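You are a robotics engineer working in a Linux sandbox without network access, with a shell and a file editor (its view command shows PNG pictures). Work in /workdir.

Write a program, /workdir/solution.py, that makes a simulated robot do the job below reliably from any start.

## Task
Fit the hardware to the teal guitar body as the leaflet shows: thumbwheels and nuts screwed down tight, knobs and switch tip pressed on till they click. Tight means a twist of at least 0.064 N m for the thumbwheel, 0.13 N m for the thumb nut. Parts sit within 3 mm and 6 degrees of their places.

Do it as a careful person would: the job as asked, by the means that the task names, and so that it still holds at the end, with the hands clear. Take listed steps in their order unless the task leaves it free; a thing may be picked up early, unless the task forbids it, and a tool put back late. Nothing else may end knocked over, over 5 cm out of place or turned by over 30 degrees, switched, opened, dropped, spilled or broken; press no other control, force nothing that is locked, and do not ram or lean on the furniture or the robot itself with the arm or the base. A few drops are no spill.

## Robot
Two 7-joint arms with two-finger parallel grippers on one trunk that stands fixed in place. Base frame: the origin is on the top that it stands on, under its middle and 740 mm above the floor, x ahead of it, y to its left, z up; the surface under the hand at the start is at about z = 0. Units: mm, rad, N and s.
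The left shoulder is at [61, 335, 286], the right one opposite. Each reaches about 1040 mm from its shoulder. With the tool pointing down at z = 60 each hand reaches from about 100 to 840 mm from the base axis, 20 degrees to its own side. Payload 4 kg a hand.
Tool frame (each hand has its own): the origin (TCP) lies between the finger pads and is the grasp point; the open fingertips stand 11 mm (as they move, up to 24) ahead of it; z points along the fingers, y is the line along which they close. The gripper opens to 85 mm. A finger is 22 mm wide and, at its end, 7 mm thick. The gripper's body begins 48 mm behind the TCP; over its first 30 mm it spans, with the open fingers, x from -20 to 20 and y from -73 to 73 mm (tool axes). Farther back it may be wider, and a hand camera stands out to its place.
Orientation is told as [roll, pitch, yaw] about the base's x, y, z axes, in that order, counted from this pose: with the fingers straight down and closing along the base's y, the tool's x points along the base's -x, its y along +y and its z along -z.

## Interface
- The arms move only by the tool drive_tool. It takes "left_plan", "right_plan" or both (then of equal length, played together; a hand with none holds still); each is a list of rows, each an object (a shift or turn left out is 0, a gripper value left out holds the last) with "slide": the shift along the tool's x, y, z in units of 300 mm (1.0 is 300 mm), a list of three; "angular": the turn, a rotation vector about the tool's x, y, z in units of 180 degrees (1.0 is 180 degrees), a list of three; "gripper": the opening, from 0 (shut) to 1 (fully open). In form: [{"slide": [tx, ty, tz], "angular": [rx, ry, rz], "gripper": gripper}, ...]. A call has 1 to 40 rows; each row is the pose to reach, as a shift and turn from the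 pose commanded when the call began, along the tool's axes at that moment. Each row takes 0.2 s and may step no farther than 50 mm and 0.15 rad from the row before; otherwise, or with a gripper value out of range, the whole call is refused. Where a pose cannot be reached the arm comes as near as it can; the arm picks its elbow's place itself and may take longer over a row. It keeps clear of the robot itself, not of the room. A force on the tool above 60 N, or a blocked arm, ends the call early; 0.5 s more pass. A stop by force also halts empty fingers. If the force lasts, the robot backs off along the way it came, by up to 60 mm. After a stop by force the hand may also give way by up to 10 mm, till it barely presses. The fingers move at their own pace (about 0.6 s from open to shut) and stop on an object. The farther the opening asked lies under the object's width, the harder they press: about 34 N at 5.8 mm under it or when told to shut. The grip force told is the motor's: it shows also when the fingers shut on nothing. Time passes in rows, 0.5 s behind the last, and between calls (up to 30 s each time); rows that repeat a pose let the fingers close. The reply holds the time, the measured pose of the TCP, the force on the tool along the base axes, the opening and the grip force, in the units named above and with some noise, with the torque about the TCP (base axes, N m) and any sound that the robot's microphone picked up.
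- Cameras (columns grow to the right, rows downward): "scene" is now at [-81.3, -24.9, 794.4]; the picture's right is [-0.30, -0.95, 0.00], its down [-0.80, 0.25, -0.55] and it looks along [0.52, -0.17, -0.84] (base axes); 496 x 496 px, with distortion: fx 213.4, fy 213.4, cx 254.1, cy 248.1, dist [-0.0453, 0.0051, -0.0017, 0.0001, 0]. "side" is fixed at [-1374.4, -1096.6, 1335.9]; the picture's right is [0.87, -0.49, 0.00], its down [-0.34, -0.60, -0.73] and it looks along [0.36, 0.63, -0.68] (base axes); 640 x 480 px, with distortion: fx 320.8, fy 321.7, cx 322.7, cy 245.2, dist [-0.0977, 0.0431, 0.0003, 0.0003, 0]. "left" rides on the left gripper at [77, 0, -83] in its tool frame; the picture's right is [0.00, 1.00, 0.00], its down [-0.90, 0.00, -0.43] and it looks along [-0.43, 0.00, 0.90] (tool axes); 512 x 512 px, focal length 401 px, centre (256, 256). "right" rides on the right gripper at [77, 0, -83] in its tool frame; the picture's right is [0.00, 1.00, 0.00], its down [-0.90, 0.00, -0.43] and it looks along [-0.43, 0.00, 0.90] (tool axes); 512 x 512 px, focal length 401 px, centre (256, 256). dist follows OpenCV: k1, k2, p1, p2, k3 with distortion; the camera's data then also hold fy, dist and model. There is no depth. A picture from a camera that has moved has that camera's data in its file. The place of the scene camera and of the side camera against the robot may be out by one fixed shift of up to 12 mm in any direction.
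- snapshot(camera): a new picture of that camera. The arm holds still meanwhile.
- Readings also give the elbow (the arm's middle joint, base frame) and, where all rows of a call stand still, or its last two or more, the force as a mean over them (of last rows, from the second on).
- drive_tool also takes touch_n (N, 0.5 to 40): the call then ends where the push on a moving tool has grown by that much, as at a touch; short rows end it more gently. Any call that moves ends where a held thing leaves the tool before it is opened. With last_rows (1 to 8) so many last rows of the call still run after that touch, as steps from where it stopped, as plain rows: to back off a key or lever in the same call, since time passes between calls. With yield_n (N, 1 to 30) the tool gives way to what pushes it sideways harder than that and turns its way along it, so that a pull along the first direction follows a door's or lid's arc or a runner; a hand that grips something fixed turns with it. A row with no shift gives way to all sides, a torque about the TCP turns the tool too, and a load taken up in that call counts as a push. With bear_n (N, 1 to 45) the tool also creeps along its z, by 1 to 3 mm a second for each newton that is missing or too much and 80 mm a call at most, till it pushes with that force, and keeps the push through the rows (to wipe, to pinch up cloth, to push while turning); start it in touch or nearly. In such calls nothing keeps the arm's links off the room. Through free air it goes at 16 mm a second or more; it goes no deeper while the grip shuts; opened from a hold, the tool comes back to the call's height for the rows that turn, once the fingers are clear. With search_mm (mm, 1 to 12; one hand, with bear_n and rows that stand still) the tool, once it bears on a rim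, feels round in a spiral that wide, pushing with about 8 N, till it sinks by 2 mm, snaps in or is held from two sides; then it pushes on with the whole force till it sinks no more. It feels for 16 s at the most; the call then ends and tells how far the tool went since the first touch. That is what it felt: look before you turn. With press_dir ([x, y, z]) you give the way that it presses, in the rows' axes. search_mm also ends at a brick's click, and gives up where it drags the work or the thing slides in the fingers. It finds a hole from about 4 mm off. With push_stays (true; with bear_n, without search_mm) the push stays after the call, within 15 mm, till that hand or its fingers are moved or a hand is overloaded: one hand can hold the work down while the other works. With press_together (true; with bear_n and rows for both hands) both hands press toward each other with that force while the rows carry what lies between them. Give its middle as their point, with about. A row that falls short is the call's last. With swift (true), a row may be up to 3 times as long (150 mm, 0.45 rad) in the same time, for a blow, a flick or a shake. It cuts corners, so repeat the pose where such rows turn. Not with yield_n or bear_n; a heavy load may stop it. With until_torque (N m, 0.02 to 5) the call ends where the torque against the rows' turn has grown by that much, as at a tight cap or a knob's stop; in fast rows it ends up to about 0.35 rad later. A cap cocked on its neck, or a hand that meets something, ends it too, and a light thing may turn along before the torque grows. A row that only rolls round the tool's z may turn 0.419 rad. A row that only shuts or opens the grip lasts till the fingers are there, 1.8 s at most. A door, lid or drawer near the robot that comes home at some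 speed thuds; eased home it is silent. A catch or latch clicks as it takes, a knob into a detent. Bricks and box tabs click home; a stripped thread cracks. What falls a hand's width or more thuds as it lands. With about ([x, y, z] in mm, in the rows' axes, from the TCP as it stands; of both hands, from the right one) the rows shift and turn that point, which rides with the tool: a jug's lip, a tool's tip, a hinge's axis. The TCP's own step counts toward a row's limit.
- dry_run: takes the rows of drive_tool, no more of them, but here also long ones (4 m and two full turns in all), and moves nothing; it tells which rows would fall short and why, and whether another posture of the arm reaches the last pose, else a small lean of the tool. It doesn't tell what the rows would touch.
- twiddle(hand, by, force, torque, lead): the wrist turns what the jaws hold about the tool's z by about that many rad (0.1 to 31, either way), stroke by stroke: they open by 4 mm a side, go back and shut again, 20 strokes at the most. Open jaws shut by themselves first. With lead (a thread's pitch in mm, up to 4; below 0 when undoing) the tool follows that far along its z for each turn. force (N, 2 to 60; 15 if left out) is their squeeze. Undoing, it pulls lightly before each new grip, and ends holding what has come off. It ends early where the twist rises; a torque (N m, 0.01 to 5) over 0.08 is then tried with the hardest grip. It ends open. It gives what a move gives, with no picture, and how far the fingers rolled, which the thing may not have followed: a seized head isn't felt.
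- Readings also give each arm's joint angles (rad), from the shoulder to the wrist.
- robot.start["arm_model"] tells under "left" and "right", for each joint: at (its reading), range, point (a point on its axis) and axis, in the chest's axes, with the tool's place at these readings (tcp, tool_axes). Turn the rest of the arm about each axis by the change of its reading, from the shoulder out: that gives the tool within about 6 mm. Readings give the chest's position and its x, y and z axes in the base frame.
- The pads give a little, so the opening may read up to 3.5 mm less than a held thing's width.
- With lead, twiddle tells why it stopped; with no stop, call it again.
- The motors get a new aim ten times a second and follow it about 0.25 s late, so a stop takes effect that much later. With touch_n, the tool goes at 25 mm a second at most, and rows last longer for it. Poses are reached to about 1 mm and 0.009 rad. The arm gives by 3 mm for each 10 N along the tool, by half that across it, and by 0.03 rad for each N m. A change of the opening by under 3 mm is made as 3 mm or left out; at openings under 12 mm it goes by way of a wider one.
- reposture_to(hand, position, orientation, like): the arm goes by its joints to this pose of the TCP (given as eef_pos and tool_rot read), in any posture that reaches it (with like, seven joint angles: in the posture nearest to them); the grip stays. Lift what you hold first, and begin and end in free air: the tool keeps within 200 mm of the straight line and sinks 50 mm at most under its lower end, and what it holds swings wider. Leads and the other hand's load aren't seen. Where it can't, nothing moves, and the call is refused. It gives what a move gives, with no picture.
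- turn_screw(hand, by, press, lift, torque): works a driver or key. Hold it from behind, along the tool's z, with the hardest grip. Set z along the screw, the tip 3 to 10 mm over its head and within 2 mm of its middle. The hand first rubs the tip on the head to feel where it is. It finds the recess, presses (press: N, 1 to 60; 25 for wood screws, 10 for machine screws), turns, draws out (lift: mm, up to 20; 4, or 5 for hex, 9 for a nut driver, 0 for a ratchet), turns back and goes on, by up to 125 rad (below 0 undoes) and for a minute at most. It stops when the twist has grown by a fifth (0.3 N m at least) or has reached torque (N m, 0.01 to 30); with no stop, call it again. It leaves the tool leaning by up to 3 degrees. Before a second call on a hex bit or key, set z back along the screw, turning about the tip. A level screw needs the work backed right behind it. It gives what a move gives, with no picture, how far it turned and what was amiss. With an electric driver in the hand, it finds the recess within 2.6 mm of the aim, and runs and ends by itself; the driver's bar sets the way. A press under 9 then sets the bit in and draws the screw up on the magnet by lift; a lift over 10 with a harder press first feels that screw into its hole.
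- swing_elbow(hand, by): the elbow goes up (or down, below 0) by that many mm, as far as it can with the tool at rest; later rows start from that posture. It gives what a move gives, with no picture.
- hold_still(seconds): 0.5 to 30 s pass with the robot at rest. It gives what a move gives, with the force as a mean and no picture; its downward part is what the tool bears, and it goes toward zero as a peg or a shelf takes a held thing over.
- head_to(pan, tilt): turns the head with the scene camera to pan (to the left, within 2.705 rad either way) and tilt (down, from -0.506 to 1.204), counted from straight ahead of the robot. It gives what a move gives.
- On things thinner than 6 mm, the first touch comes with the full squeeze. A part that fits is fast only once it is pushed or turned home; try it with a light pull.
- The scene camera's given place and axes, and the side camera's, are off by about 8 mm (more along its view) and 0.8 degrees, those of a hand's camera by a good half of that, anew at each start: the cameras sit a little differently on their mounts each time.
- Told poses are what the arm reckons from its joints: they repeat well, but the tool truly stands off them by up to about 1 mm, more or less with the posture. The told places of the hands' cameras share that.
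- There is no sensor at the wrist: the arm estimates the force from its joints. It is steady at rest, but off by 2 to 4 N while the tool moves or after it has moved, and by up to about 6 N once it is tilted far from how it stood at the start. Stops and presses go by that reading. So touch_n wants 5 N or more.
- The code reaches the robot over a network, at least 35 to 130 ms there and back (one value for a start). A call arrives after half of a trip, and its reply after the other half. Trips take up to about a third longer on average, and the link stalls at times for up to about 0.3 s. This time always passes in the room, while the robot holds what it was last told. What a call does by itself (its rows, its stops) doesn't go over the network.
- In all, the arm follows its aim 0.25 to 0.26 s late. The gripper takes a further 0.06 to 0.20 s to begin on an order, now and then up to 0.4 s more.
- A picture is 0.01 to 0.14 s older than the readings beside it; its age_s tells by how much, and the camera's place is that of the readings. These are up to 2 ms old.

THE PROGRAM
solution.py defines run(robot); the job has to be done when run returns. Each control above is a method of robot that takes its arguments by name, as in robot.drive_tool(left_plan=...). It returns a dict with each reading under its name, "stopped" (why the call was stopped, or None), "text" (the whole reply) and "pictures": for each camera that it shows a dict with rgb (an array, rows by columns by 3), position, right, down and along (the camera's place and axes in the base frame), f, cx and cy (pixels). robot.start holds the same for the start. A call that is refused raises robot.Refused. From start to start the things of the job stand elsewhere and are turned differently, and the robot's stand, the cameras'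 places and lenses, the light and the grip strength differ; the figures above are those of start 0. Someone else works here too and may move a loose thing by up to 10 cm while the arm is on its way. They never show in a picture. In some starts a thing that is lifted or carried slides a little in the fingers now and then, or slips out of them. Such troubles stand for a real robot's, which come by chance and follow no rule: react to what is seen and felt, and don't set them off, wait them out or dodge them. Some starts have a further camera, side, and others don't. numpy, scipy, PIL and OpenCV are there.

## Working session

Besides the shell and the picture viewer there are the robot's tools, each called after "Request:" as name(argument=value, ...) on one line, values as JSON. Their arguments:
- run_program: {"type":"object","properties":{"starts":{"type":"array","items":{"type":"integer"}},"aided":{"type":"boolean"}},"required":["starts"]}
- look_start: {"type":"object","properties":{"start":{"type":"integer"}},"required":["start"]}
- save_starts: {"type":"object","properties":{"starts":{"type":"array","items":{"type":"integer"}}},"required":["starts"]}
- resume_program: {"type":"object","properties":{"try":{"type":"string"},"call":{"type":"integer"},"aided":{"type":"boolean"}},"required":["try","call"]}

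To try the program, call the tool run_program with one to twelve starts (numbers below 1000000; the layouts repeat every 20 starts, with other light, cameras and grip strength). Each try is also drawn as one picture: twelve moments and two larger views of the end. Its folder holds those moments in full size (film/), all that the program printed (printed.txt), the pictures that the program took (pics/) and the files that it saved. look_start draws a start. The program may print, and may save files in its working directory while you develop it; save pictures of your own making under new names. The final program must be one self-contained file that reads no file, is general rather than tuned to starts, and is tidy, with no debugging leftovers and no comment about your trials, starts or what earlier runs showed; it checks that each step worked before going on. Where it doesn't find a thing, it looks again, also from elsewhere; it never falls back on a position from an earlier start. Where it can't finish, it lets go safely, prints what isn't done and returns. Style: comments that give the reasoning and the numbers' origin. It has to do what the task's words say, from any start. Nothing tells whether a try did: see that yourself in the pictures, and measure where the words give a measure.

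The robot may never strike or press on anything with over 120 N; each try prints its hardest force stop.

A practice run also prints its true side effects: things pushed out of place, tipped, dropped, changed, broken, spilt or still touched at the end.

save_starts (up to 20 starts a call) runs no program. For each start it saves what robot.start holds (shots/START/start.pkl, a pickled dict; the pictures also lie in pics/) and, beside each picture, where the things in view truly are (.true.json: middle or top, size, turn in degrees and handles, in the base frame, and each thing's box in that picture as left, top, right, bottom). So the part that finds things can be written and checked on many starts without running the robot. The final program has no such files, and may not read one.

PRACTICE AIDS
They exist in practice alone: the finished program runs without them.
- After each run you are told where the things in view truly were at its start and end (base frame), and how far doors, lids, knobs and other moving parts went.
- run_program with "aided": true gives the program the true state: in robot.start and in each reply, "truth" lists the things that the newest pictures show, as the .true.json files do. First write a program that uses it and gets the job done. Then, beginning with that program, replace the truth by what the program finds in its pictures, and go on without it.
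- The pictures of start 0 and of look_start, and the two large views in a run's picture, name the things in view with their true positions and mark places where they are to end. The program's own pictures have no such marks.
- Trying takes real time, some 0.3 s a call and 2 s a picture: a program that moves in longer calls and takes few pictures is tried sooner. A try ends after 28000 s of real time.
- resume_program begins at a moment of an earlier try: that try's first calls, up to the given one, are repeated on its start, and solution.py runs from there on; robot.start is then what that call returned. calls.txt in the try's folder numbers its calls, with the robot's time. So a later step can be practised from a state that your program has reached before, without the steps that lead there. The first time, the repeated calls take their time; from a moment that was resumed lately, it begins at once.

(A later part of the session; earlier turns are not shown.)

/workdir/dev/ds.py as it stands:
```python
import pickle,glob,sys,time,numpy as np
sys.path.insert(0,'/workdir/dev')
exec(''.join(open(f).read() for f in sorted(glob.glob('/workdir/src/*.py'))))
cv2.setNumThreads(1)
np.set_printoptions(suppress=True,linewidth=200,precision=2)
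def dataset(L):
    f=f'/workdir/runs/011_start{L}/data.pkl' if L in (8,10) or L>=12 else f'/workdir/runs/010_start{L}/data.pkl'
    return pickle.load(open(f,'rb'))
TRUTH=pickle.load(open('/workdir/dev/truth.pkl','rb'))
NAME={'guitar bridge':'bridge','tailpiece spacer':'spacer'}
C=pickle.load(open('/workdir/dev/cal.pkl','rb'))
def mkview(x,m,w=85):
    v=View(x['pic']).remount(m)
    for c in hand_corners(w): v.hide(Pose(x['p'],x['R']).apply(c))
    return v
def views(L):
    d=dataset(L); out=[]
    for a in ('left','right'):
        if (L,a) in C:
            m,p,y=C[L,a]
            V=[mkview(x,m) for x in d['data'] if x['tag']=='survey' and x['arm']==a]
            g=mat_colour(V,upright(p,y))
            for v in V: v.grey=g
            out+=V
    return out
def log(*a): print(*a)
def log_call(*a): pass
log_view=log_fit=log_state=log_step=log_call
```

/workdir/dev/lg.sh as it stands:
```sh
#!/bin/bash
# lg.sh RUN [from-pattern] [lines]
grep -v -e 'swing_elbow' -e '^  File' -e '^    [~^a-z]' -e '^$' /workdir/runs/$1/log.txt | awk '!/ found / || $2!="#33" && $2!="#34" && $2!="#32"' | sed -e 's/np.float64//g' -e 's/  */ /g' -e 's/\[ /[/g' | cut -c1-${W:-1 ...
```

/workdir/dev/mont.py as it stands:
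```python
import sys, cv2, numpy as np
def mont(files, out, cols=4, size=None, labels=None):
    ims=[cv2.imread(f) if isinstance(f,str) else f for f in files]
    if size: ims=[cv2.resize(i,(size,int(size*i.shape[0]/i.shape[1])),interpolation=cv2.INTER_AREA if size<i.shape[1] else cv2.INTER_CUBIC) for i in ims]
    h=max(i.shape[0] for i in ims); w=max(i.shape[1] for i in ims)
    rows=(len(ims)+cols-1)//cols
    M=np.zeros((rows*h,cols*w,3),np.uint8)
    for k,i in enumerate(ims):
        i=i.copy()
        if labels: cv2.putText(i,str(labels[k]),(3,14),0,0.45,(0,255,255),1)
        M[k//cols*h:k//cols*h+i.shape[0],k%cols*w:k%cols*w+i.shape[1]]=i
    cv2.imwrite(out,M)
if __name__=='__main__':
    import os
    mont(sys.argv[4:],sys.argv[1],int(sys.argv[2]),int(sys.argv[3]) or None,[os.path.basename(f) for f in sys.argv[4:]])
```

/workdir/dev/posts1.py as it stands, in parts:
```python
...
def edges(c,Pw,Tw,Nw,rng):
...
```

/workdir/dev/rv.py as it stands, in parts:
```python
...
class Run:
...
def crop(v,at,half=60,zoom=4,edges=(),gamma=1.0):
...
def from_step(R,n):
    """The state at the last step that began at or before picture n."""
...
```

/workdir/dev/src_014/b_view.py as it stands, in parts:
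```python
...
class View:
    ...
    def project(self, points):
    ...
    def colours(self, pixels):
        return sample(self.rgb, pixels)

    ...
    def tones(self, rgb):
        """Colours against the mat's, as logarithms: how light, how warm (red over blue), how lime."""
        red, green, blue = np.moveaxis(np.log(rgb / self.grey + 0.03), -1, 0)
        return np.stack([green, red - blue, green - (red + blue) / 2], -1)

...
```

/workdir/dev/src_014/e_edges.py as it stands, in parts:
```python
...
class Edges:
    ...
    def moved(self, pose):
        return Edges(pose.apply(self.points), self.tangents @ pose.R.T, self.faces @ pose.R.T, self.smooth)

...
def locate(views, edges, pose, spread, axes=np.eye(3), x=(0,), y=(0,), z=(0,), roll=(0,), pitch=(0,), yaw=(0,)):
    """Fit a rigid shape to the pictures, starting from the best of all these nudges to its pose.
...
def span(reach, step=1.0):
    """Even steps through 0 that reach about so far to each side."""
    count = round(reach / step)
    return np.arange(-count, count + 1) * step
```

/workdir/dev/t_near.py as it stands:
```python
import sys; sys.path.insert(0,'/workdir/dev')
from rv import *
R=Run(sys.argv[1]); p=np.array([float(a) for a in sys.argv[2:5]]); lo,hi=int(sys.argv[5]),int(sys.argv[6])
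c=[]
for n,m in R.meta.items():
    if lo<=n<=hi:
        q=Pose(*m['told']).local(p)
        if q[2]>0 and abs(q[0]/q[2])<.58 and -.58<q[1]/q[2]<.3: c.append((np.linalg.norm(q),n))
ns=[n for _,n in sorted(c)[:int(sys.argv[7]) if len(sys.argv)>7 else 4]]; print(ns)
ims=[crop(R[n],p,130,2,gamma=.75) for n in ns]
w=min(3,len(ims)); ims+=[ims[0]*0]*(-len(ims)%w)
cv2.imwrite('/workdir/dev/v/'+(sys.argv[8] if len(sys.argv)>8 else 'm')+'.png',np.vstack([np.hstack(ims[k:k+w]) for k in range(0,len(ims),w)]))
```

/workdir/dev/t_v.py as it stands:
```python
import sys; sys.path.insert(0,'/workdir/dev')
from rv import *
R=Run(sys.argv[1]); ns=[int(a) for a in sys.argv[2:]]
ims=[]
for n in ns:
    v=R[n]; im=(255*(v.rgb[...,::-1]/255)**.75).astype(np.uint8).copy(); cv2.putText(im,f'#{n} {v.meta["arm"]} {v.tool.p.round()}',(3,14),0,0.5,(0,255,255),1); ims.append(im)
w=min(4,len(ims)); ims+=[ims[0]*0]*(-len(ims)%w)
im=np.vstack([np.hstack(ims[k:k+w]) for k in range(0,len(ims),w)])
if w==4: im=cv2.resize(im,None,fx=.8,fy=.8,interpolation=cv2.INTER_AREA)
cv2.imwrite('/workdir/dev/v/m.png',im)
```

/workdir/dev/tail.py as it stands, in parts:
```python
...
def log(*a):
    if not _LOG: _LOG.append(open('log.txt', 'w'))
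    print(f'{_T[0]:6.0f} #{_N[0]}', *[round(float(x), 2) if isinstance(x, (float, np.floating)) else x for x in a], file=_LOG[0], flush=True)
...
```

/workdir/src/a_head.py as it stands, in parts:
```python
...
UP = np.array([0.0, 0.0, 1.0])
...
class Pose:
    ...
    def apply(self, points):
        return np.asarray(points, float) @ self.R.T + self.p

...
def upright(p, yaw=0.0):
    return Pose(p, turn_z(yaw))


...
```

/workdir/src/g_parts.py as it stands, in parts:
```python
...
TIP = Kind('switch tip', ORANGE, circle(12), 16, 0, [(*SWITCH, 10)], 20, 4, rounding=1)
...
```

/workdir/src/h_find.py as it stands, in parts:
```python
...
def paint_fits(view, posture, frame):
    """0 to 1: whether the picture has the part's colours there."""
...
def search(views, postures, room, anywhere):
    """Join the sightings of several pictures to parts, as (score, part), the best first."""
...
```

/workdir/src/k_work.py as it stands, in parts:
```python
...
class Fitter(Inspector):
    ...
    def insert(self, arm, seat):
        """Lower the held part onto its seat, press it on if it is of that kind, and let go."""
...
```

View /workdir/runs/016_start31/film.png

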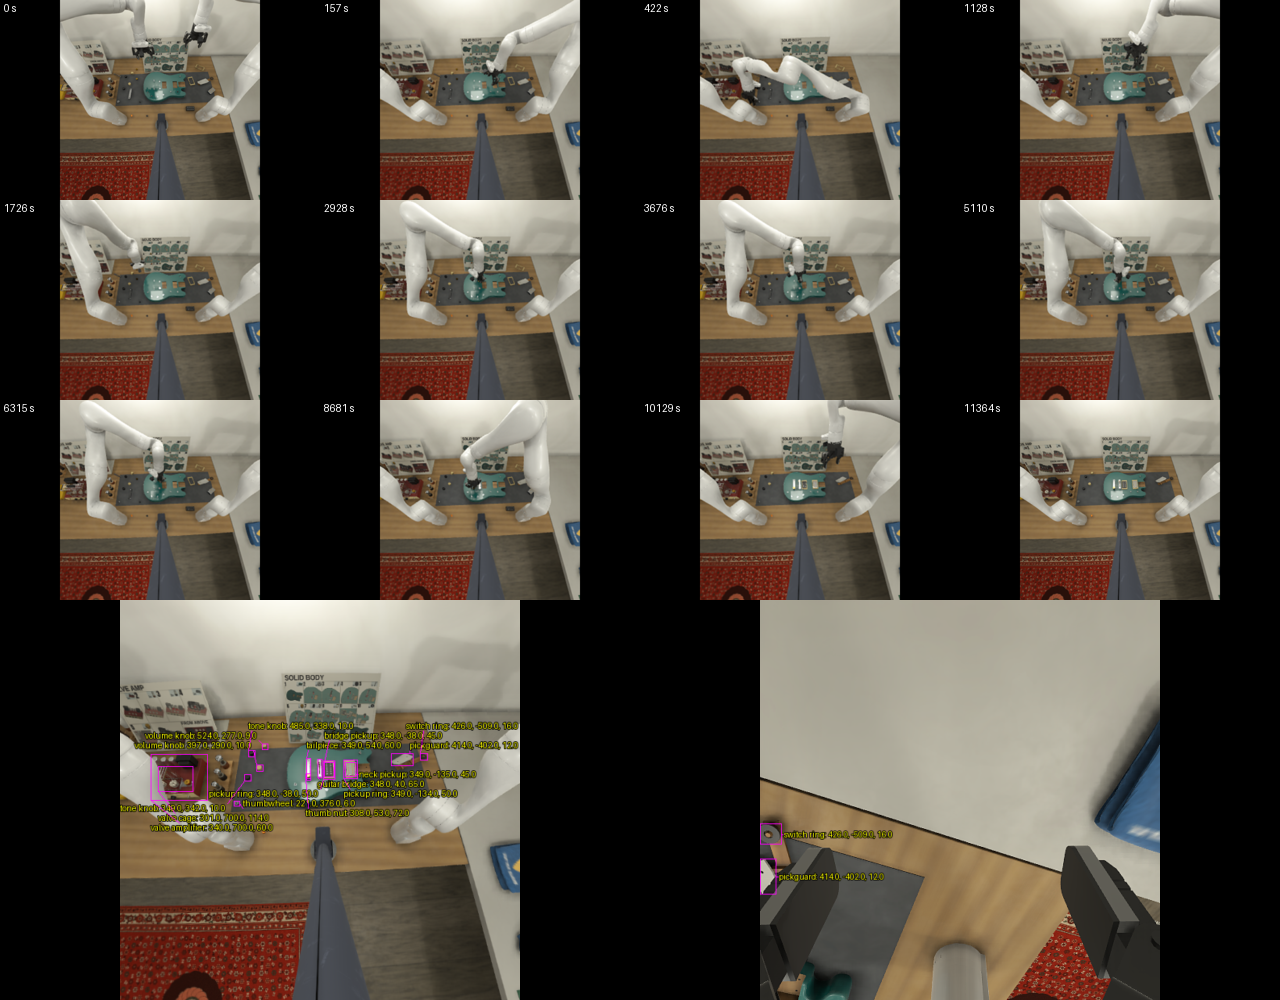

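```bash
cd /workdir; for s in 20 27 29 34; do echo == $s; W=170 dev/lg.sh 016_start$s | grep -B1 -A1 -E ' loose .*(match 0\.[0-4]|paint 0\.[0-2])' | grep -v -e '---' | head -14; done; echo; W=200 dev/lg.sh 016_start20 | grep -B6 -A3 -m1 'passed its limit'; echo; for s in 29 34 37 39; do echo == $s; W=230 dev/lg.sh 016_start$s | grep -B7 -m1 'TROUBLE.*free way' | cut -c1-230; done
```

```text
== 20
 223 #33 move thumbwheel right cost 0.9 w 19.16 lean 0.0 from [352.81 158.83 6. ] to [312.78 -46.78 48.56]
 278 #35 loose thumbwheel at [351.76 158.86 7.4 ] off [-1.05 0.02 1.4 ] 0.0 match 0.46 paint 1.0
 301 #37 seek thumbwheel [(0.91, 303.0, 125.0, 5.0), (0.5, 340.0, 438.0, 5.0), (0.46, 264.0, 438.0, 5.0)]
--
 2018 #127 move pickguard right cost 2.93 w 45.4 lean 0.0 from [540.57 -418.48 13.44] to [276.58 -170.38 52.79]
 2034 #129 loose pickguard at [536.99 -418.44 15.02] off [-3.58 0.04 1.58] 0.04 match 0.18 paint 0.0
 2046 #131 seek pickguard [(0.23, 551.0, -126.0, 15.0), (0.23, 551.0, -114.0, 3.0), (0.22, 629.0, -233.0, 2.0)]
--
 2193 #151 move pickguard right cost 4.82 w 47 lean 0.0 from [678.01 -653.19 1.5 ] to [276.58 -170.38 52.79]
 2222 #153 loose pickguard at [676.22 -655.27 1.18] off [-1.79 -2.08 -0.32] 0.01 match 0.25 paint 1.0
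 2237 #155 seek pickguard [(0.3, 713.0, -684.0, 2.0), (0.3, 681.0, -657.0, 1.0), (0.29, 690.0, -657.0, 1.0)]
--
 2592 #202 move pickguard right cost 4.44 w 47 lean 0.0 from [678.69 -656.09 1.5 ] to [678.69 -656.09 3. ]
 2608 #204 loose pickguard at [674.19 -658.59 3.4 ] off [-4.5 -2.49 1.9 ] -0.01 match 0.29 paint 1.0
== 27
 1123 #84 move tailpiece left cost 1.95 w 18.0 lean -0.45 from [109.21 -55.87 6. ] to [348.41 -296.8 54.19]
 1146 #86 loose tailpiece at [110.05 -53.55 6. ] off [0.83 2.32 -0. ] -0.01 match 0.44 paint 1.0
 1170 #88 seek tailpiece [(0.82, 109.0, -55.0, 7.0), (0.45, 112.0, -52.0, 10.0), (0.38, 104.0, -66.0, 7.0)]
--
 1170 #88 move tailpiece left cost 2.01 w 18.0 lean -0.45 from [108.8 -54.94 6. ] to [348.41 -296.8 54.19]
 1194 #90 loose tailpiece at [109.62 -53.41 6. ] off [0.82 1.53 -0. ] -0.0 match 0.45 paint 1.0
 1198 #90 down 0.1 [-0.06 -0.02 0.1 ] lift -1.4
--
 1606 #106 move thumb nut right cost 1.18 w 19.16 lean 0.0 from [326.53 41.64 8. ] to [386.9 -292.81 59.99]
 1634 #108 loose thumb nut at [324.43 43.54 8.15] off [-2.1 1.9 0.15] -0.0 match 0.08 paint 0.0
 1656 #110 seek thumb nut [(0.43, 395.0, -11.0, 7.0), (0.21, 396.0, -13.0, 10.0), (0.0, 387.0, -293.0, 66.0)]
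--
 2623 #199 wider [2.86 0.21 8.52] [0.23 19.63 0.26] [0.23 0.41] [0.44 0.43]
 2623 #199 loose pickguard at [510.77 -705.35 9.61] off [0.72 1.61 6.03] 0.01 match 0.44 paint 1.0
== 29
 1807 #106 move neck pickup left cost 0.61 w 70 lean 0.0 from [204.21 -268.94 13. ] to [348.67 -84.75 33.74]
 1832 #108 loose neck pickup at [204.27 -266.11 16.28] off [0.06 2.83 25.28] 0.01 match 0.15 paint 1.0
 1860 #110 seek neck pickup [(0.62, 256.0, -217.0, 13.0), (0.42, -8.0, -315.0, 20.0), (0.37, -24.0, -321.0, 20.0)]
--
 3168 #232 move pickguard left cost 2.11 w 45.4 lean 0.0 from [387.69 -163.94 48.88] to [276.75 -69.66 51.42]
 3180 #234 loose pickguard at [382.95 -168.98 48.55] off [-4.74 -5.05 -0.32] -0.01 match 0.21 paint 1.0
 3208 #236 seek pickguard [(0.42, 385.0, -188.0, 15.0), (0.37, 386.0, -190.0, 3.0), (0.36, 380.0, -196.0, 3.0)]
== 34
 558 #43 move thumbwheel left cost 3.52 w 19.16 lean -0.3 from [360.14 193.58 6. ] to [336.22 -196.81 47.81]
 570 #45 loose thumbwheel at [362.5 192.08 7.08] off [2.36 -1.5 1.08] 0.0 match 0.42 paint 1.0
 581 #47 seek thumbwheel [(0.88, 438.0, 204.0, 5.0), (0.44, 166.0, 276.0, 5.0), (0.44, 183.0, 504.0, 11.0)]

 2709 #218 seek pickguard [(0.3, 714.0, -691.0, -3.0), (0.3, 690.0, -657.0, -1.0), (0.3, 690.0, -657.0, -1.0)]
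 2744 #222 seek pickguard [(0.48, 614.0, 673.0, 2.0), (0.36, 62.0, 303.0, 2.0), (0.35, 671.0, 551.0, 14.0)]
 2770 #226 seek pickguard [(0.46, 614.0, 673.0, 2.0), (0.35, 671.0, 551.0, 14.0), (0.35, 687.0, 530.0, 3.0)]
 2770 #226 found pickguard [613.88 673.19 1.5 ] 0.49 inverted 0.46
 2770 #226 --- pickguard [82. -72. 6.]
 2770 #226 move pickguard left cost 3.5 w 47 lean 0.0 from [613.88 673.19 1.5 ] to [613.88 673.19 3. ]
 2791 #227 drive_tool {} -> stopped in row 5 (left hand): the force on the tool passed its limit at 68 N (the readings are from after the stop); the commanded pose is now the measured one | stops so f
 2792 #227 hold_still {'seconds': 0.5} -> None | stops so far: 1, the hardest at 68 N
 2793 #227 hold_still {'seconds': 0.5} -> None | stops so far: 1, the hardest at 68 N
 2793 #227 TROUBLE the left arm was stopped on its way: stopped in row 5 (left hand): the force on the tool passed its limit at 68 N (the readings are from after the stop); the commanded pose is now t

== 29
 1391 #89 no way right [348.98 11.44 130.6 ]
 1391 #89 no way right [348.98 11.44 130.6 ]
 1391 #89 no view
 1391 #89 no way right [390.2 102.86 126.09]
 1391 #89 no way right [348.98 11.44 130.6 ]
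 1391 #89 no way right [348.98 11.44 130.6 ]
 1391 #89 no way right [348.98 11.44 130.6 ]
 1391 #89 TROUBLE the right arm has no free way to [390. 103. 126.]
== 34
 1076 #71 dry run: right hand would fall short: row 2, 3, 4, 5, 6, 7 (row 2: the arm would meet the other arm; short by 12.0 mm and 0.0 rad; another posture of the arm reaches the last pose)
 1076 #71 dry run: right hand would fall short: row 2, 3, 4, 5, 6, 7, 8 (row 2: the arm would meet the other arm; short by 12.0 mm and 0.0 rad; another posture of the arm reaches the last pose)
 1076 #71 dry run: right hand would fall short: row 2, 3, 4, 5, 6, 7 (row 2: the arm would meet the other arm; short by 12.0 mm and 0.0 rad; another posture of the arm reaches the last pose)
 1076 #71 dry run: right hand would fall short: row 2, 3, 4, 5, 6, 7 (row 2: the arm would meet the other arm; short by 12.0 mm and 0.0 rad; another posture of the arm reaches the last pose)
 1076 #71 dry run: right hand would fall short: row 2, 3, 4, 5, 6, 7, 8, 9, 10, 11, 12 (row 2: the arm would meet the other arm; short by 15.0 mm and 0.0 rad; another posture of the arm reaches the last pose)
 1076 #71 dry run: right hand would fall short: row 2, 3, 4, 5, 6, 7, 8, 9 (row 2: the arm would meet the other arm; short by 15.0 mm and 0.0 rad; another posture of the arm reaches the last pose)
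 1076 #71 no way right [298.52 -237.35 131.04]
 1076 #71 TROUBLE the right arm has no free way to [339. -146. 124.]
== 37
 579 #44 dry run: right hand would fall short: row 10, 11, 12, 13, 14 (row 10: the arm would meet the other arm; short by 4.0 mm and 0.0 rad; no clear posture reaches the last pose from here; it does with the tool turn
 579 #44 dry run: right hand would fall short: row 10, 11, 12, 13, 14 (row 10: the arm would meet the other arm; short by 4.0 mm and 0.0 rad; no clear posture reaches the last pose from here; it does with the tool turn
 579 #44 dry run: right hand would fall short: row 13, 14, 15, 16, 17 (row 13: the arm would meet the other arm; short by 4.0 mm and 0.017 rad; no clear posture reaches the last pose from here; it does with the tool tu
 579 #44 dry run: right hand would fall short: row 12, 13, 14, 15, 16 (row 12: the arm would meet the other arm; short by 11.0 mm and 0.0 rad; no clear posture reaches the last pose from here; it does with the tool tur
 579 #44 dry run: right hand would fall short: row 15, 16, 17, 18, 19 (row 15: the arm would meet the other arm; short by 11.0 mm and 0.0 rad; no clear posture reaches the last pose from here; it does with the tool tur
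 579 #44 dry run: right hand would fall short: row 12, 13, 14, 15, 16 (row 12: the arm would meet the other arm; short by 12.0 mm and 0.0 rad; no clear posture reaches the last pose from here; it does with the tool tur
 579 #44 no way right [139.57 296.13 54.83]
 579 #44 TROUBLE the right arm has no free way to [140. 296. 55.]
== 39
 898 #54 dry run: right hand would fall short: row 7, 8, 9, 10, 11, 12 (row 7: the arm would meet the robot's body; short by 19.0 mm and 0.0 rad; no clear posture reaches the last pose from here)
 898 #54 dry run: right hand would fall short: row 8, 9, 10, 11, 12, 13 (row 8: the arm would meet the robot's body; short by 5.0 mm and 0.0 rad; no clear posture reaches the last pose from here)
 898 #54 dry run: right hand would fall short: row 8, 9, 10, 11, 12, 13 (row 8: the arm would meet the robot's body; short by 5.0 mm and 0.0 rad; no clear posture reaches the last pose from here)
 898 #54 dry run: right hand would fall short: row 8, 9, 10, 11, 12, 13 (row 8: the arm would meet the robot's body; short by 5.0 mm and 0.0 rad; no clear posture reaches the last pose from here)
 898 #54 no way right [96.38 444.03 52.72]
 906 #54 dry run: right hand would fall short: row 22, 23, 24, 25, 26, 27 (row 22: the arm would meet the robot's body; short by 20.0 mm and 0.105 rad; no clear posture reaches the last pose from here)
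 906 #54 no way right [96.38 444.03 52.72]
 906 #54 TROUBLE the right arm has no free way to [96. 444. 53.]
```

```bash
cd /workdir; for s in 20 21 22 27 29 30 31 32 33 34 37 39; do echo == $s $(grep -c ' shut ' runs/016_start$s/log.txt) grips; W=150 dev/lg.sh 016_start$s | grep -v 'TROUBLE' | grep -B4 -A3 'held thing left' | grep -E 'move|left the|seek|found' | cut -c1-140; done; python - <<'EOF'
import re,glob,numpy as np
for d in sorted(glob.glob('/workdir/runs/016*')):
    out=[]
    for l in open(d+'/log.txt'):
        m=re.search(r'#(\d+) held ([a-z ]+) \[(.*?)\] \[(.*?)\] \[(.*?)\] \| \[(.*?)\] \[(.*?)\] \[(.*?)\]',l)
        if m:
            a=[np.array(m.group(k).split(),float) for k in range(3,9)]
            p,r,q=(a[3],a[4],a[5]) if a[5][0]>a[2][0]+.1 else a[:3]
            if np.linalg.norm(p)>1.6 or np.linalg.norm(r)>3 or q[0]<0.5: out.append((int(m.group(1)),m.group(2),p.round(1).tolist(),r.round(0).tolist(),float(q[0])))
    print(d[-2:],*out,sep='\n    ')
EOF
```

```text
== 20 23 grips
 3188 #262 shut 24.8 of 25.22 moved [-0.19 0.16 -0.25] lift -0.3
 3192 #262 drive_tool {} -> stopped in row 12 (right hand): the held thing left the tool; the commanded pose is now the measured one | stops
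== 21 29 grips
 1077 #71 move tailpiece right cost 0.1 w 18.0 lean 0.0 from [203.45 174.05 8. ] to [349.55 2.87 53.77]
 1099 #73 shut 17.9 of 18.0 moved [0.55 0.21 -0.22] lift 1.2
 1102 #73 drive_tool {} -> stopped in row 9 (right hand): the held thing left the tool; the commanded pose is now the measured one | heard: 
 1131 #75 seek tailpiece [(0.88, 241.0, 148.0, 10.0), (0.61, 238.0, 150.0, 6.0), (0.49, 73.0, 373.0, 10.0)]
 1131 #75 found tailpiece [240.59 148.01 11. ] 2.74 lies 0.88
 1989 #116 move neck pickup right cost 0.84 w 38 lean -0.15 from [270.97 -475.95 13. ] to [349.74 -184.79 33.99]
 2008 #118 shut 38.0 of 38 moved [-0.08 -0.03 0.52] lift 2.3
 2012 #118 drive_tool {} -> stopped in row 7 (right hand): the held thing left the tool; the commanded pose is now the measured one | stoppe
 2028 #120 seek neck pickup [(0.6, 255.0, -542.0, 11.0), (0.42, 255.0, -542.0, 13.0), (0.32, 268.0, -531.0, 20.0)]
 2028 #120 found neck pickup [254.72 -542.08 13. ] 1.48 inverted 0.6
 2246 #140 shut 9.9 of 10.2 moved [0.21 -0.26 -0.14] lift 1.9
 2256 #140 drive_tool {} -> stopped in row 9 (right hand): the held thing left the tool; the commanded pose is now the measured one | stoppe
 2272 #142 seek pickup ring [(0.98, 568.0, -462.0, 3.0), (0.21, 544.0, -363.0, 5.0), (0.12, 542.0, -201.0, 5.0)]
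 2272 #142 found pickup ring [567.73 -462.47 4. ] 2.98 0.98
 2635 #176 shut 12.0 of 12.1 moved [-0.18 0.22 -0.09] lift 2.3
 2639 #176 drive_tool {} -> stopped in row 15 (right hand): the held thing left the tool; the commanded pose is now the measured one | stopp
 2657 #178 seek switch tip [(0.24, 597.0, 69.0, 7.0), (0.0, 433.0, -240.0, 63.0)]
 2678 #182 seek switch tip [(0.23, 432.0, -82.0, 51.0), (0.0, 433.0, -239.0, 63.0), (0.0, 596.0, 69.0, 7.0)]
 2708 #186 seek switch tip [(0.0, 433.0, -240.0, 64.0), (0.0, 596.0, 69.0, 7.0), (0.0, 434.0, -84.0, 53.0)]
== 22 2 grips
== 27 26 grips
== 29 25 grips
 3047 #222 move pickguard right cost 2.77 w 45.4 lean 0.0 from [537.14 -291.91 13.5 ] to [276.75 -69.66 51.42]
 3066 #224 shut 45.1 of 45.4 moved [0.08 -0.19 -0.25] lift 0.3
 3071 #224 drive_tool {} -> stopped in row 13 (right hand): the held thing left the tool; the commanded pose is now the measured one | stopp
 3091 #226 seek pickguard [(0.82, 398.0, -158.0, 47.0), (0.47, 398.0, -159.0, 48.0), (0.26, 441.0, -2.0, 47.0)]
 3091 #226 found pickguard [397.93 -157.55 46.92] -1.4 0.82
== 30 21 grips
== 31 18 grips
 502 #62 move thumbwheel right cost 3.93 w 19.16 lean -0.45 from [133.15 412.45 4. ] to [311.61 3.28 47.73]
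 530 #64 drive_tool {} -> stopped in row 1 (right hand): the held thing left the tool; the commanded pose is now the measured one | stopped 
 533 #64 shut 0.0 of 19.16 moved [1.23 1.72 4.79] lift 0.5
 537 #64 move thumbwheel left cost 2.85 w 19.16 lean -0.45 from [133.68 412.17 4.04] to [311.61 3.28 47.73]
== 32 32 grips
 3004 #229 move pickup ring right cost 2.11 w 48 lean -0.15 from [577.3 -582.85 4. ] to [298.07 -335.21 46.56]
 3026 #231 shut 47.9 of 48 moved [0.18 -0.51 0.13] lift 1.5
 3031 #231 drive_tool {} -> stopped in row 16 (right hand): the held thing left the tool; the commanded pose is now the measured one | stopp
 3047 #233 seek pickup ring [(0.93, 269.0, -482.0, 6.0), (0.26, 98.0, -135.0, 5.0), (0.26, 101.0, -95.0, 5.0)]
 3047 #233 found pickup ring [268.96 -482.26 6. ] 1.57 0.93
 3095 #239 move pickguard right cost 0.75 w 45.4 lean 0.0 from [412.15 -603.47 15.5 ] to [204. 41.36 2. ]
 3128 #241 shut 45.1 of 45.4 moved [-0.21 0.14 -0.26] lift 1.0
 3135 #241 drive_tool {} -> stopped in row 24 (right hand): the held thing left the tool; the commanded pose is now the measured one | stopp
 3163 #243 seek pickguard [(0.87, 212.0, 40.0, 3.0), (0.84, 215.0, 38.0, 11.0), (0.49, 217.0, 40.0, 3.0)]
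 3163 #243 found pickguard [212.41 39.86 3.5 ] 0.14 0.87
 3190 #245 move pickguard left cost 2.73 w 43.2 lean 0.0 from [212.46 40.65 3.63] to [226.36 -319.91 52.06]
 3206 #247 drive_tool {} -> stopped in row 1 (left hand): the held thing left the tool; the commanded pose is now the measured one | stopped
 3208 #247 shut 0.0 of 43.2 moved [0.25 -0.76 3.78] lift -0.6
 3212 #247 move pickguard left cost 3.23 w 47 lean 0.0 from [212.49 44.22 3.52] to [226.36 -319.91 52.06]
 3323 #259 drive_tool {} -> stopped in row 3 (left hand): the held thing left the tool; the commanded pose is now the measured one | stopped
 3331 #259 move switch ring right cost 1.85 w 33.28 lean 0.0 from [372.11 -694.24 15.5 ] to [382.19 -390.29 46.06]
 3434 #270 move switch tip right cost 2.16 w 12.1 lean 0.96 from [552.59 42.3 6.06] to [564. 101.36 0. ]
 3460 #272 shut 12.3 of 12.1 moved [-0.46 0.12 0.11] lift -2.0
 3468 #272 drive_tool {} -> stopped in row 25 (right hand): the held thing left the tool; the commanded pose is now the measured one | stopp
 3499 #274 seek switch tip [(0.84, 602.0, 100.0, 9.0), (0.45, 603.0, 102.0, 7.0), (0.0, 382.0, -390.0, 64.0)]
 3499 #274 found switch tip [601.59 100.34 8. ] -0.0 0.84
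== 33 20 grips
== 34 11 grips
== 37 16 grips
== 39 25 grips
20
    (73, 'spacer', [-0.1, -0.8, -1.4], [0.0, -0.0, 0.0], 0.84)
    (79, 'tailpiece', [0.1, 0.1, 1.6], [-0.0, 0.0, -0.0], 0.77)
21
    (37, 'thumbwheel', [-0.1, 1.0, -1.2], [0.0, 0.0, -0.0], 0.87)
    (63, 'spacer', [-0.1, 0.9, -4.6], [0.0, -0.0, -0.0], 0.9)
    (69, 'spacer', [-0.0, 0.9, -2.3], [-0.0, -0.0, -0.0], 0.88)
    (89, 'thumb nut', [-0.2, -0.3, -0.2], [-0.0, -9.0, -0.0], 0.73)
    (131, 'neck pickup', [-2.3, -1.8, -0.1], [-0.0, 2.0, -1.0], 0.71)
    (314, 'tone knob', [0.1, 0.8, -3.3], [-0.0, 0.0, -0.0], 0.68)
    (332, 'volume knob', [0.0, 0.6, 0.0], [0.0, -3.0, 0.0], 0.85)
22
27
    (37, 'thumbwheel', [0.2, 0.6, 1.3], [-0.0, 9.0, -0.0], 0.52)
    (42, 'thumbwheel', [-0.5, 0.7, 3.0], [-0.0, 0.0, -0.0], 0.7)
    (80, 'spacer', [-0.0, 0.4, -0.0], [0.0, -10.0, 0.0], 0.83)
    (92, 'tailpiece', [0.9, -0.2, 1.7], [0.0, 2.0, 0.0], 0.62)
    (98, 'thumb nut', [0.2, 0.5, 3.7], [-0.0, 0.0, 0.0], 0.71)
    (362, 'switch tip', [-0.1, -0.0, -0.1], [0.0, 0.0, -0.0], 0.49)
    (369, 'switch tip', [-0.1, -0.3, -0.1], [-0.0, 5.0, 0.0], 0.75)
    (377, 'tone knob', [0.2, 0.4, 1.4], [0.0, -0.0, 0.0], 0.48)
    (379, 'tone knob', [0.2, 0.5, 0.4], [0.0, 0.0, 0.0], 0.47)
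    (389, 'tone knob', [0.0, -0.2, 4.0], [0.0, -0.0, 0.0], 0.49)
    (395, 'volume knob', [0.2, -0.6, 2.3], [0.0, -0.0, 0.0], 0.48)
    (402, 'volume knob', [-0.1, 0.7, 3.9], [0.0, -0.0, 0.0], 0.63)
29
    (411, 'switch ring', [0.2, -0.0, 2.4], [0.0, -0.0, -0.0], 0.79)
    (444, 'volume knob', [-0.1, 0.3, -0.1], [-0.0, 5.0, -0.0], 0.82)
30
    (233, 'pickguard', [0.2, 0.3, 1.1], [-4.0, -0.0, 0.0], 0.93)
    (275, 'volume knob', [-0.2, -0.4, -0.3], [-0.0, 5.0, 0.0], 0.75)
31
    (353, 'bridge', [0.1, -0.4, 1.9], [0.0, 0.0, -0.0], 0.64)
32
    (63, 'spacer', [-0.1, -0.3, -2.7], [-0.0, -0.0, 0.0], 0.82)
    (107, 'neck pickup', [0.6, 0.4, 3.9], [0.0, -3.0, 0.0], 0.78)
33
    (252, 'switch tip', [0.1, -1.0, 1.5], [-0.0, 0.0, 0.0], 0.8)
    (259, 'switch tip', [0.6, -0.5, -2.4], [-0.0, -0.0, -0.0], 0.5)
    (265, 'tone knob', [-0.2, -0.7, -1.7], [0.0, 0.0, 0.0], 0.71)
    (277, 'volume knob', [-0.2, -0.3, -0.3], [-0.0, -3.0, 0.0], 0.81)
34
    (67, 'spacer', [-0.0, -0.4, -1.8], [0.0, -0.0, -0.0], 0.87)
    (82, 'tailpiece', [-0.2, 0.3, 2.5], [0.0, 0.0, -0.0], 0.76)
37
39
    (178, 'pickup ring', [-0.1, 0.5, -1.7], [0.0, 0.0, -0.0], 0.8)
    (198, 'pickup ring', [0.3, -0.4, 2.7], [2.0, -0.0, 0.0], 0.9)
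```

```bash
cd /workdir; for d in runs/016* runs/015*; do echo $d $(stat -c '%y' $d/solution.py $d/state.pkl $d/log.txt $d/film.png 2>/dev/null | cut -c12-19 | tr '\n' ' ') $(ls -tr --time-style=+%T -l $d/pics | sed -n '2p;$p' | awk '{print $6}' | tr '\n' ' ') calls $(wc -l < $d/calls.txt) $(tail -1 $d/log.txt | cut -c1-40); done; awk '{print $4}' runs/016_start20/calls.txt | sort | uniq -c
```

```text
runs/016_start20 14:55:06 15:00:36 16:01:34 00:00:00 00:00:00 00:00:00 calls 2075 3422 #282 END cpu 239.71
runs/016_start21 14:55:07 15:00:51 16:02:41 00:00:00 00:00:00 00:00:00 calls 2433 3795 #334 END cpu 168.39
runs/016_start22 14:54:47 15:00:14 15:29:04 00:00:00 00:00:00 00:00:00 calls 1186 1867 #202 --- bridge [-41. 0. 10.]
runs/016_start27 14:55:27 15:00:45 16:22:08 00:00:00 00:00:00 00:00:00 calls 3021 4382 #404 END cpu 374.35
runs/016_start29 14:54:47 14:59:44 17:08:56 00:00:00 00:00:00 00:00:00 calls 3032 4953 #454 END cpu 2088.73
runs/016_start30 14:54:47 15:00:05 16:44:15 00:00:00 00:00:00 00:00:00 calls 2000 3632 #285 END cpu 1492.09
runs/016_start31 14:55:06 15:00:42 17:43:00 00:00:00 00:00:00 00:00:00 calls 5115 11364 #768 END cpu 791.04
runs/016_start32 14:55:28 15:00:50 16:54:33 00:00:00 00:00:00 00:00:00 calls 2810 4740 #425 END cpu 1483.64
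runs/016_start33 14:54:47 14:59:13 16:41:36 00:00:00 00:00:00 00:00:00 calls 1974 3532 #285 END cpu 1451.09
runs/016_start34 14:55:05 15:00:42 15:57:43 00:00:00 00:00:00 00:00:00 calls 1575 2228 #130 --- pickup ring [0. 0. 0.]
runs/016_start37 14:55:30 15:00:53 15:41:40 00:00:00 00:00:00 00:00:00 calls 1343 2398 #167 seek pickguard [(0.46, 475.0
runs/016_start39 14:55:27 15:00:58 16:16:08 00:00:00 00:00:00 00:00:00 calls 2361 3918 #311 END cpu 462.16
runs/015_start13 13:50:53 13:54:15 14:12:48 00:00:00 00:00:00 00:00:00 calls 1366 1825 #177 END cpu 159.43
runs/015_start19 13:50:52 13:54:21 14:33:00 00:00:00 00:00:00 00:00:00 calls 2473 3436 #360 END cpu 461.7
runs/015_start2 13:50:53 13:54:11 14:05:31 00:00:00 00:00:00 00:00:00 calls 878 1185 #112 END cpu 76.92
runs/015_start8 13:50:53 13:54:21 14:49:14 00:00:00 00:00:00 00:00:00 calls 3129 4621 #505 END cpu 816.46
    696 drive_tool
    329 dry_run
    729 hold_still
    282 snapshot
      8 swing_elbow
     31 twiddle
```

```bash
cd /workdir; python dev/t_v.py 016_start21 175 176 177 178 179 180 181 182; grep -E '#17[4-7] ' runs/016_start21/log.txt | sed -e 's/  */ /g' | cut -c1-330; grep -B2 -A2 'heard' runs/016_start21/log.txt | grep heard | cut -c1-20,150-330 | tail -8
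```

```text
 2600 #174 held switch tip [ 0.13 -0.21 0.09] [-0. 0.03 0. ] [0.82] | [ 0.49 -0.03 0.53] [-0. -4.21 0. ] [0.63] |
 2604 #174 put down -0.1 -1.4
 2606 #174 --- switch tip [152. 84. 10.]
 2606 #174 move switch tip right cost 1.58 w 12.1 lean 0.15 from [480.13 227.34 10. ] to [ 433.15 -239.67 54.92]
 2621 #175 swing_elbow {'hand': 'right', 'by': 300} -> None | right hand out of reach, approached as far as the arm can: row 1
 2628 #176 loose switch tip at [481.25 227.89 11.42] off [1.12 0.55 1.42] 0.0 match 0.79 paint 1.0
 2628 #176 hole 16 [140. 141. 139. 140. 139. 139. 140. 140. 139. 139. 140. 138. 140. 138. 138. 138. 126.]
 2632 #176 down -0.09 [-0.28 0.22 -0.09] lift 2.5
 2635 #176 shut 12.0 of 12.1 moved [-0.18 0.22 -0.09] lift 2.3
 2639 #176 drive_tool {} -> stopped in row 15 (right hand): the held thing left the tool; the commanded pose is now the measured one | stopped in row 15 (right hand): the held thing left the tool; the commanded pose is now the measured one
 2642 #176 TROUBLE the switch tip has left the fingers
  1102 #73        drhud / stopped in row 9 (right hand): the held thing left the tool; the commanded pose is now the measured one
  3596 #314        d
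  3652 #320        dp
  3708 #326        d
  3771 #332        d
```

View /workdir/dev/v/m.png

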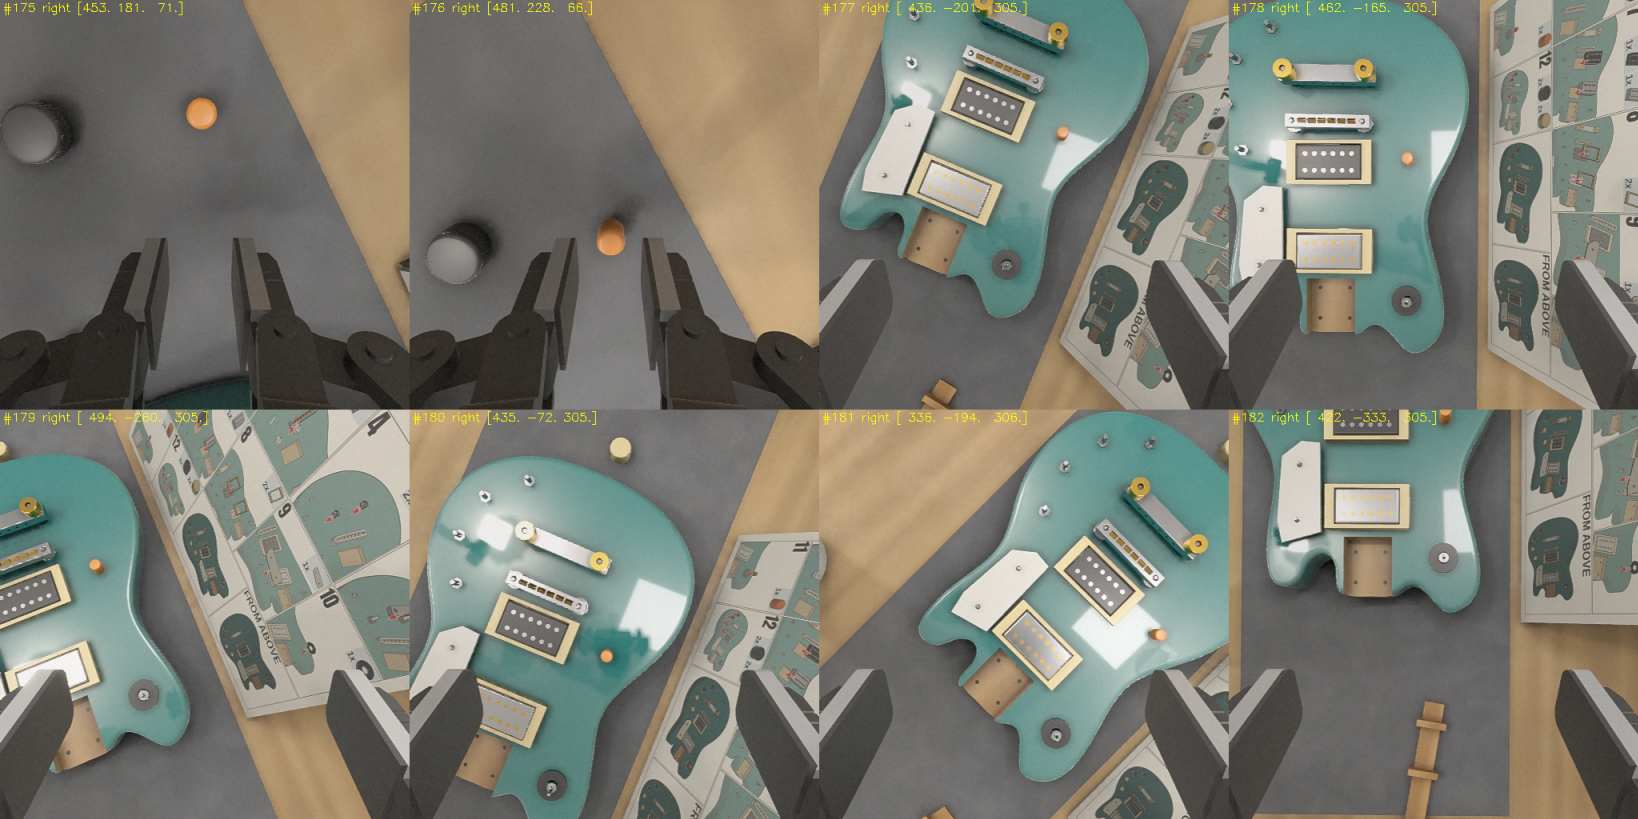

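```bash
cd /workdir; cat > dev/t_tip2.py <<'EOF'
import sys; sys.path.insert(0,'/workdir/dev')
from rv import *
R=Run('016_start21'); b=from_step(R,176)
fr=upright([432.5,-83,46]); ims=[]
for n in range(177,183):
    v=R[n]; f,m=locate([v],TIP.edges,fr,[1,1,0,0,0,0],x=span(4),y=span(4))
    col=np.median(v.colours(v.project(f.apply(TIP.standing.face))),0); t=v.tones(col)
    print(n,f.p,m,col,t,t[1]/2-t[2],paint_fits(v,TIP.standing,f)); ims.append(crop(v,f.p+8*UP,25,6,[TIP.edges.moved(f)]))
for n in (175,176):
    v=R[n]; f,m=locate([v],TIP.edges,upright([481.2,227.9,2]),[1,1,0,0,0,0],x=span(4),y=span(4))
    col=np.median(v.colours(v.project(f.apply(TIP.standing.face))),0); t=v.tones(col)
    print(n,f.p,m,col,t,t[1]/2-t[2],paint_fits(v,TIP.standing,f))
cv2.imwrite('dev/v/m.png',np.hstack(ims))
EOF
python dev/t_tip2.py; python dev/t_v.py 016_start22 $(grep -m1 -B0 -- '--- bridge' runs/016_start22/log.txt | awk '{n=substr($2,2); print n+1,n+2,n+3,n+4}'); cp dev/v/m.png dev/v/a.png; python dev/t_near.py 016_start32 602 101 8 273 290 4;  cp dev/v/m.png dev/v/b.png;  python dev/t_v.py 016_start32 273 274 275 276; python - <<'EOF'
import cv2,numpy as np
a=cv2.imread('/workdir/dev/v/a.png');b=cv2.imread('/workdir/dev/v/m.png')
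cv2.imwrite('/workdir/dev/v/m.png',np.vstack([a,b]))
EOF
```

```text
177 [434.47 -84.58  46.  ] [0.87] [221.43 153.49  99.5 ] [0.77 0.76 0.03] 0.3484919 0.0
178 [433.8  -84.96  46.  ] [0.94] [233.17 163.39 102.3 ] [0.83 0.79 0.06] 0.33797356 0.0
179 [434.47 -85.01  46.  ] [0.94] [238.02 154.54  82.44] [0.78 1.02 0.1 ] 0.41328394 1.0
180 [434.62 -84.39  46.  ] [0.95] [228.18 146.58  77.18] [0.73 1.04 0.1 ] 0.42364478 1.0
181 [433.98 -84.37  46.  ] [0.89] [251.36 180.77 117.75] [0.93 0.72 0.05] 0.3125518 0.0
182 [433.75 -84.99  46.  ] [0.92] [214.3  137.93  69.79] [0.67 1.08 0.12] 0.42140692 1.0
175 [480.29 227.31   2.  ] [0.76] [214.71 133.99  69.85] [0.64 1.08 0.09] 0.4518261 1.0
176 [480.65 227.62   2.  ] [0.78] [203.83 125.37  63.7 ] [0.57 1.12 0.09] 0.46577027 1.0
[288, 275, 289, 276]
```

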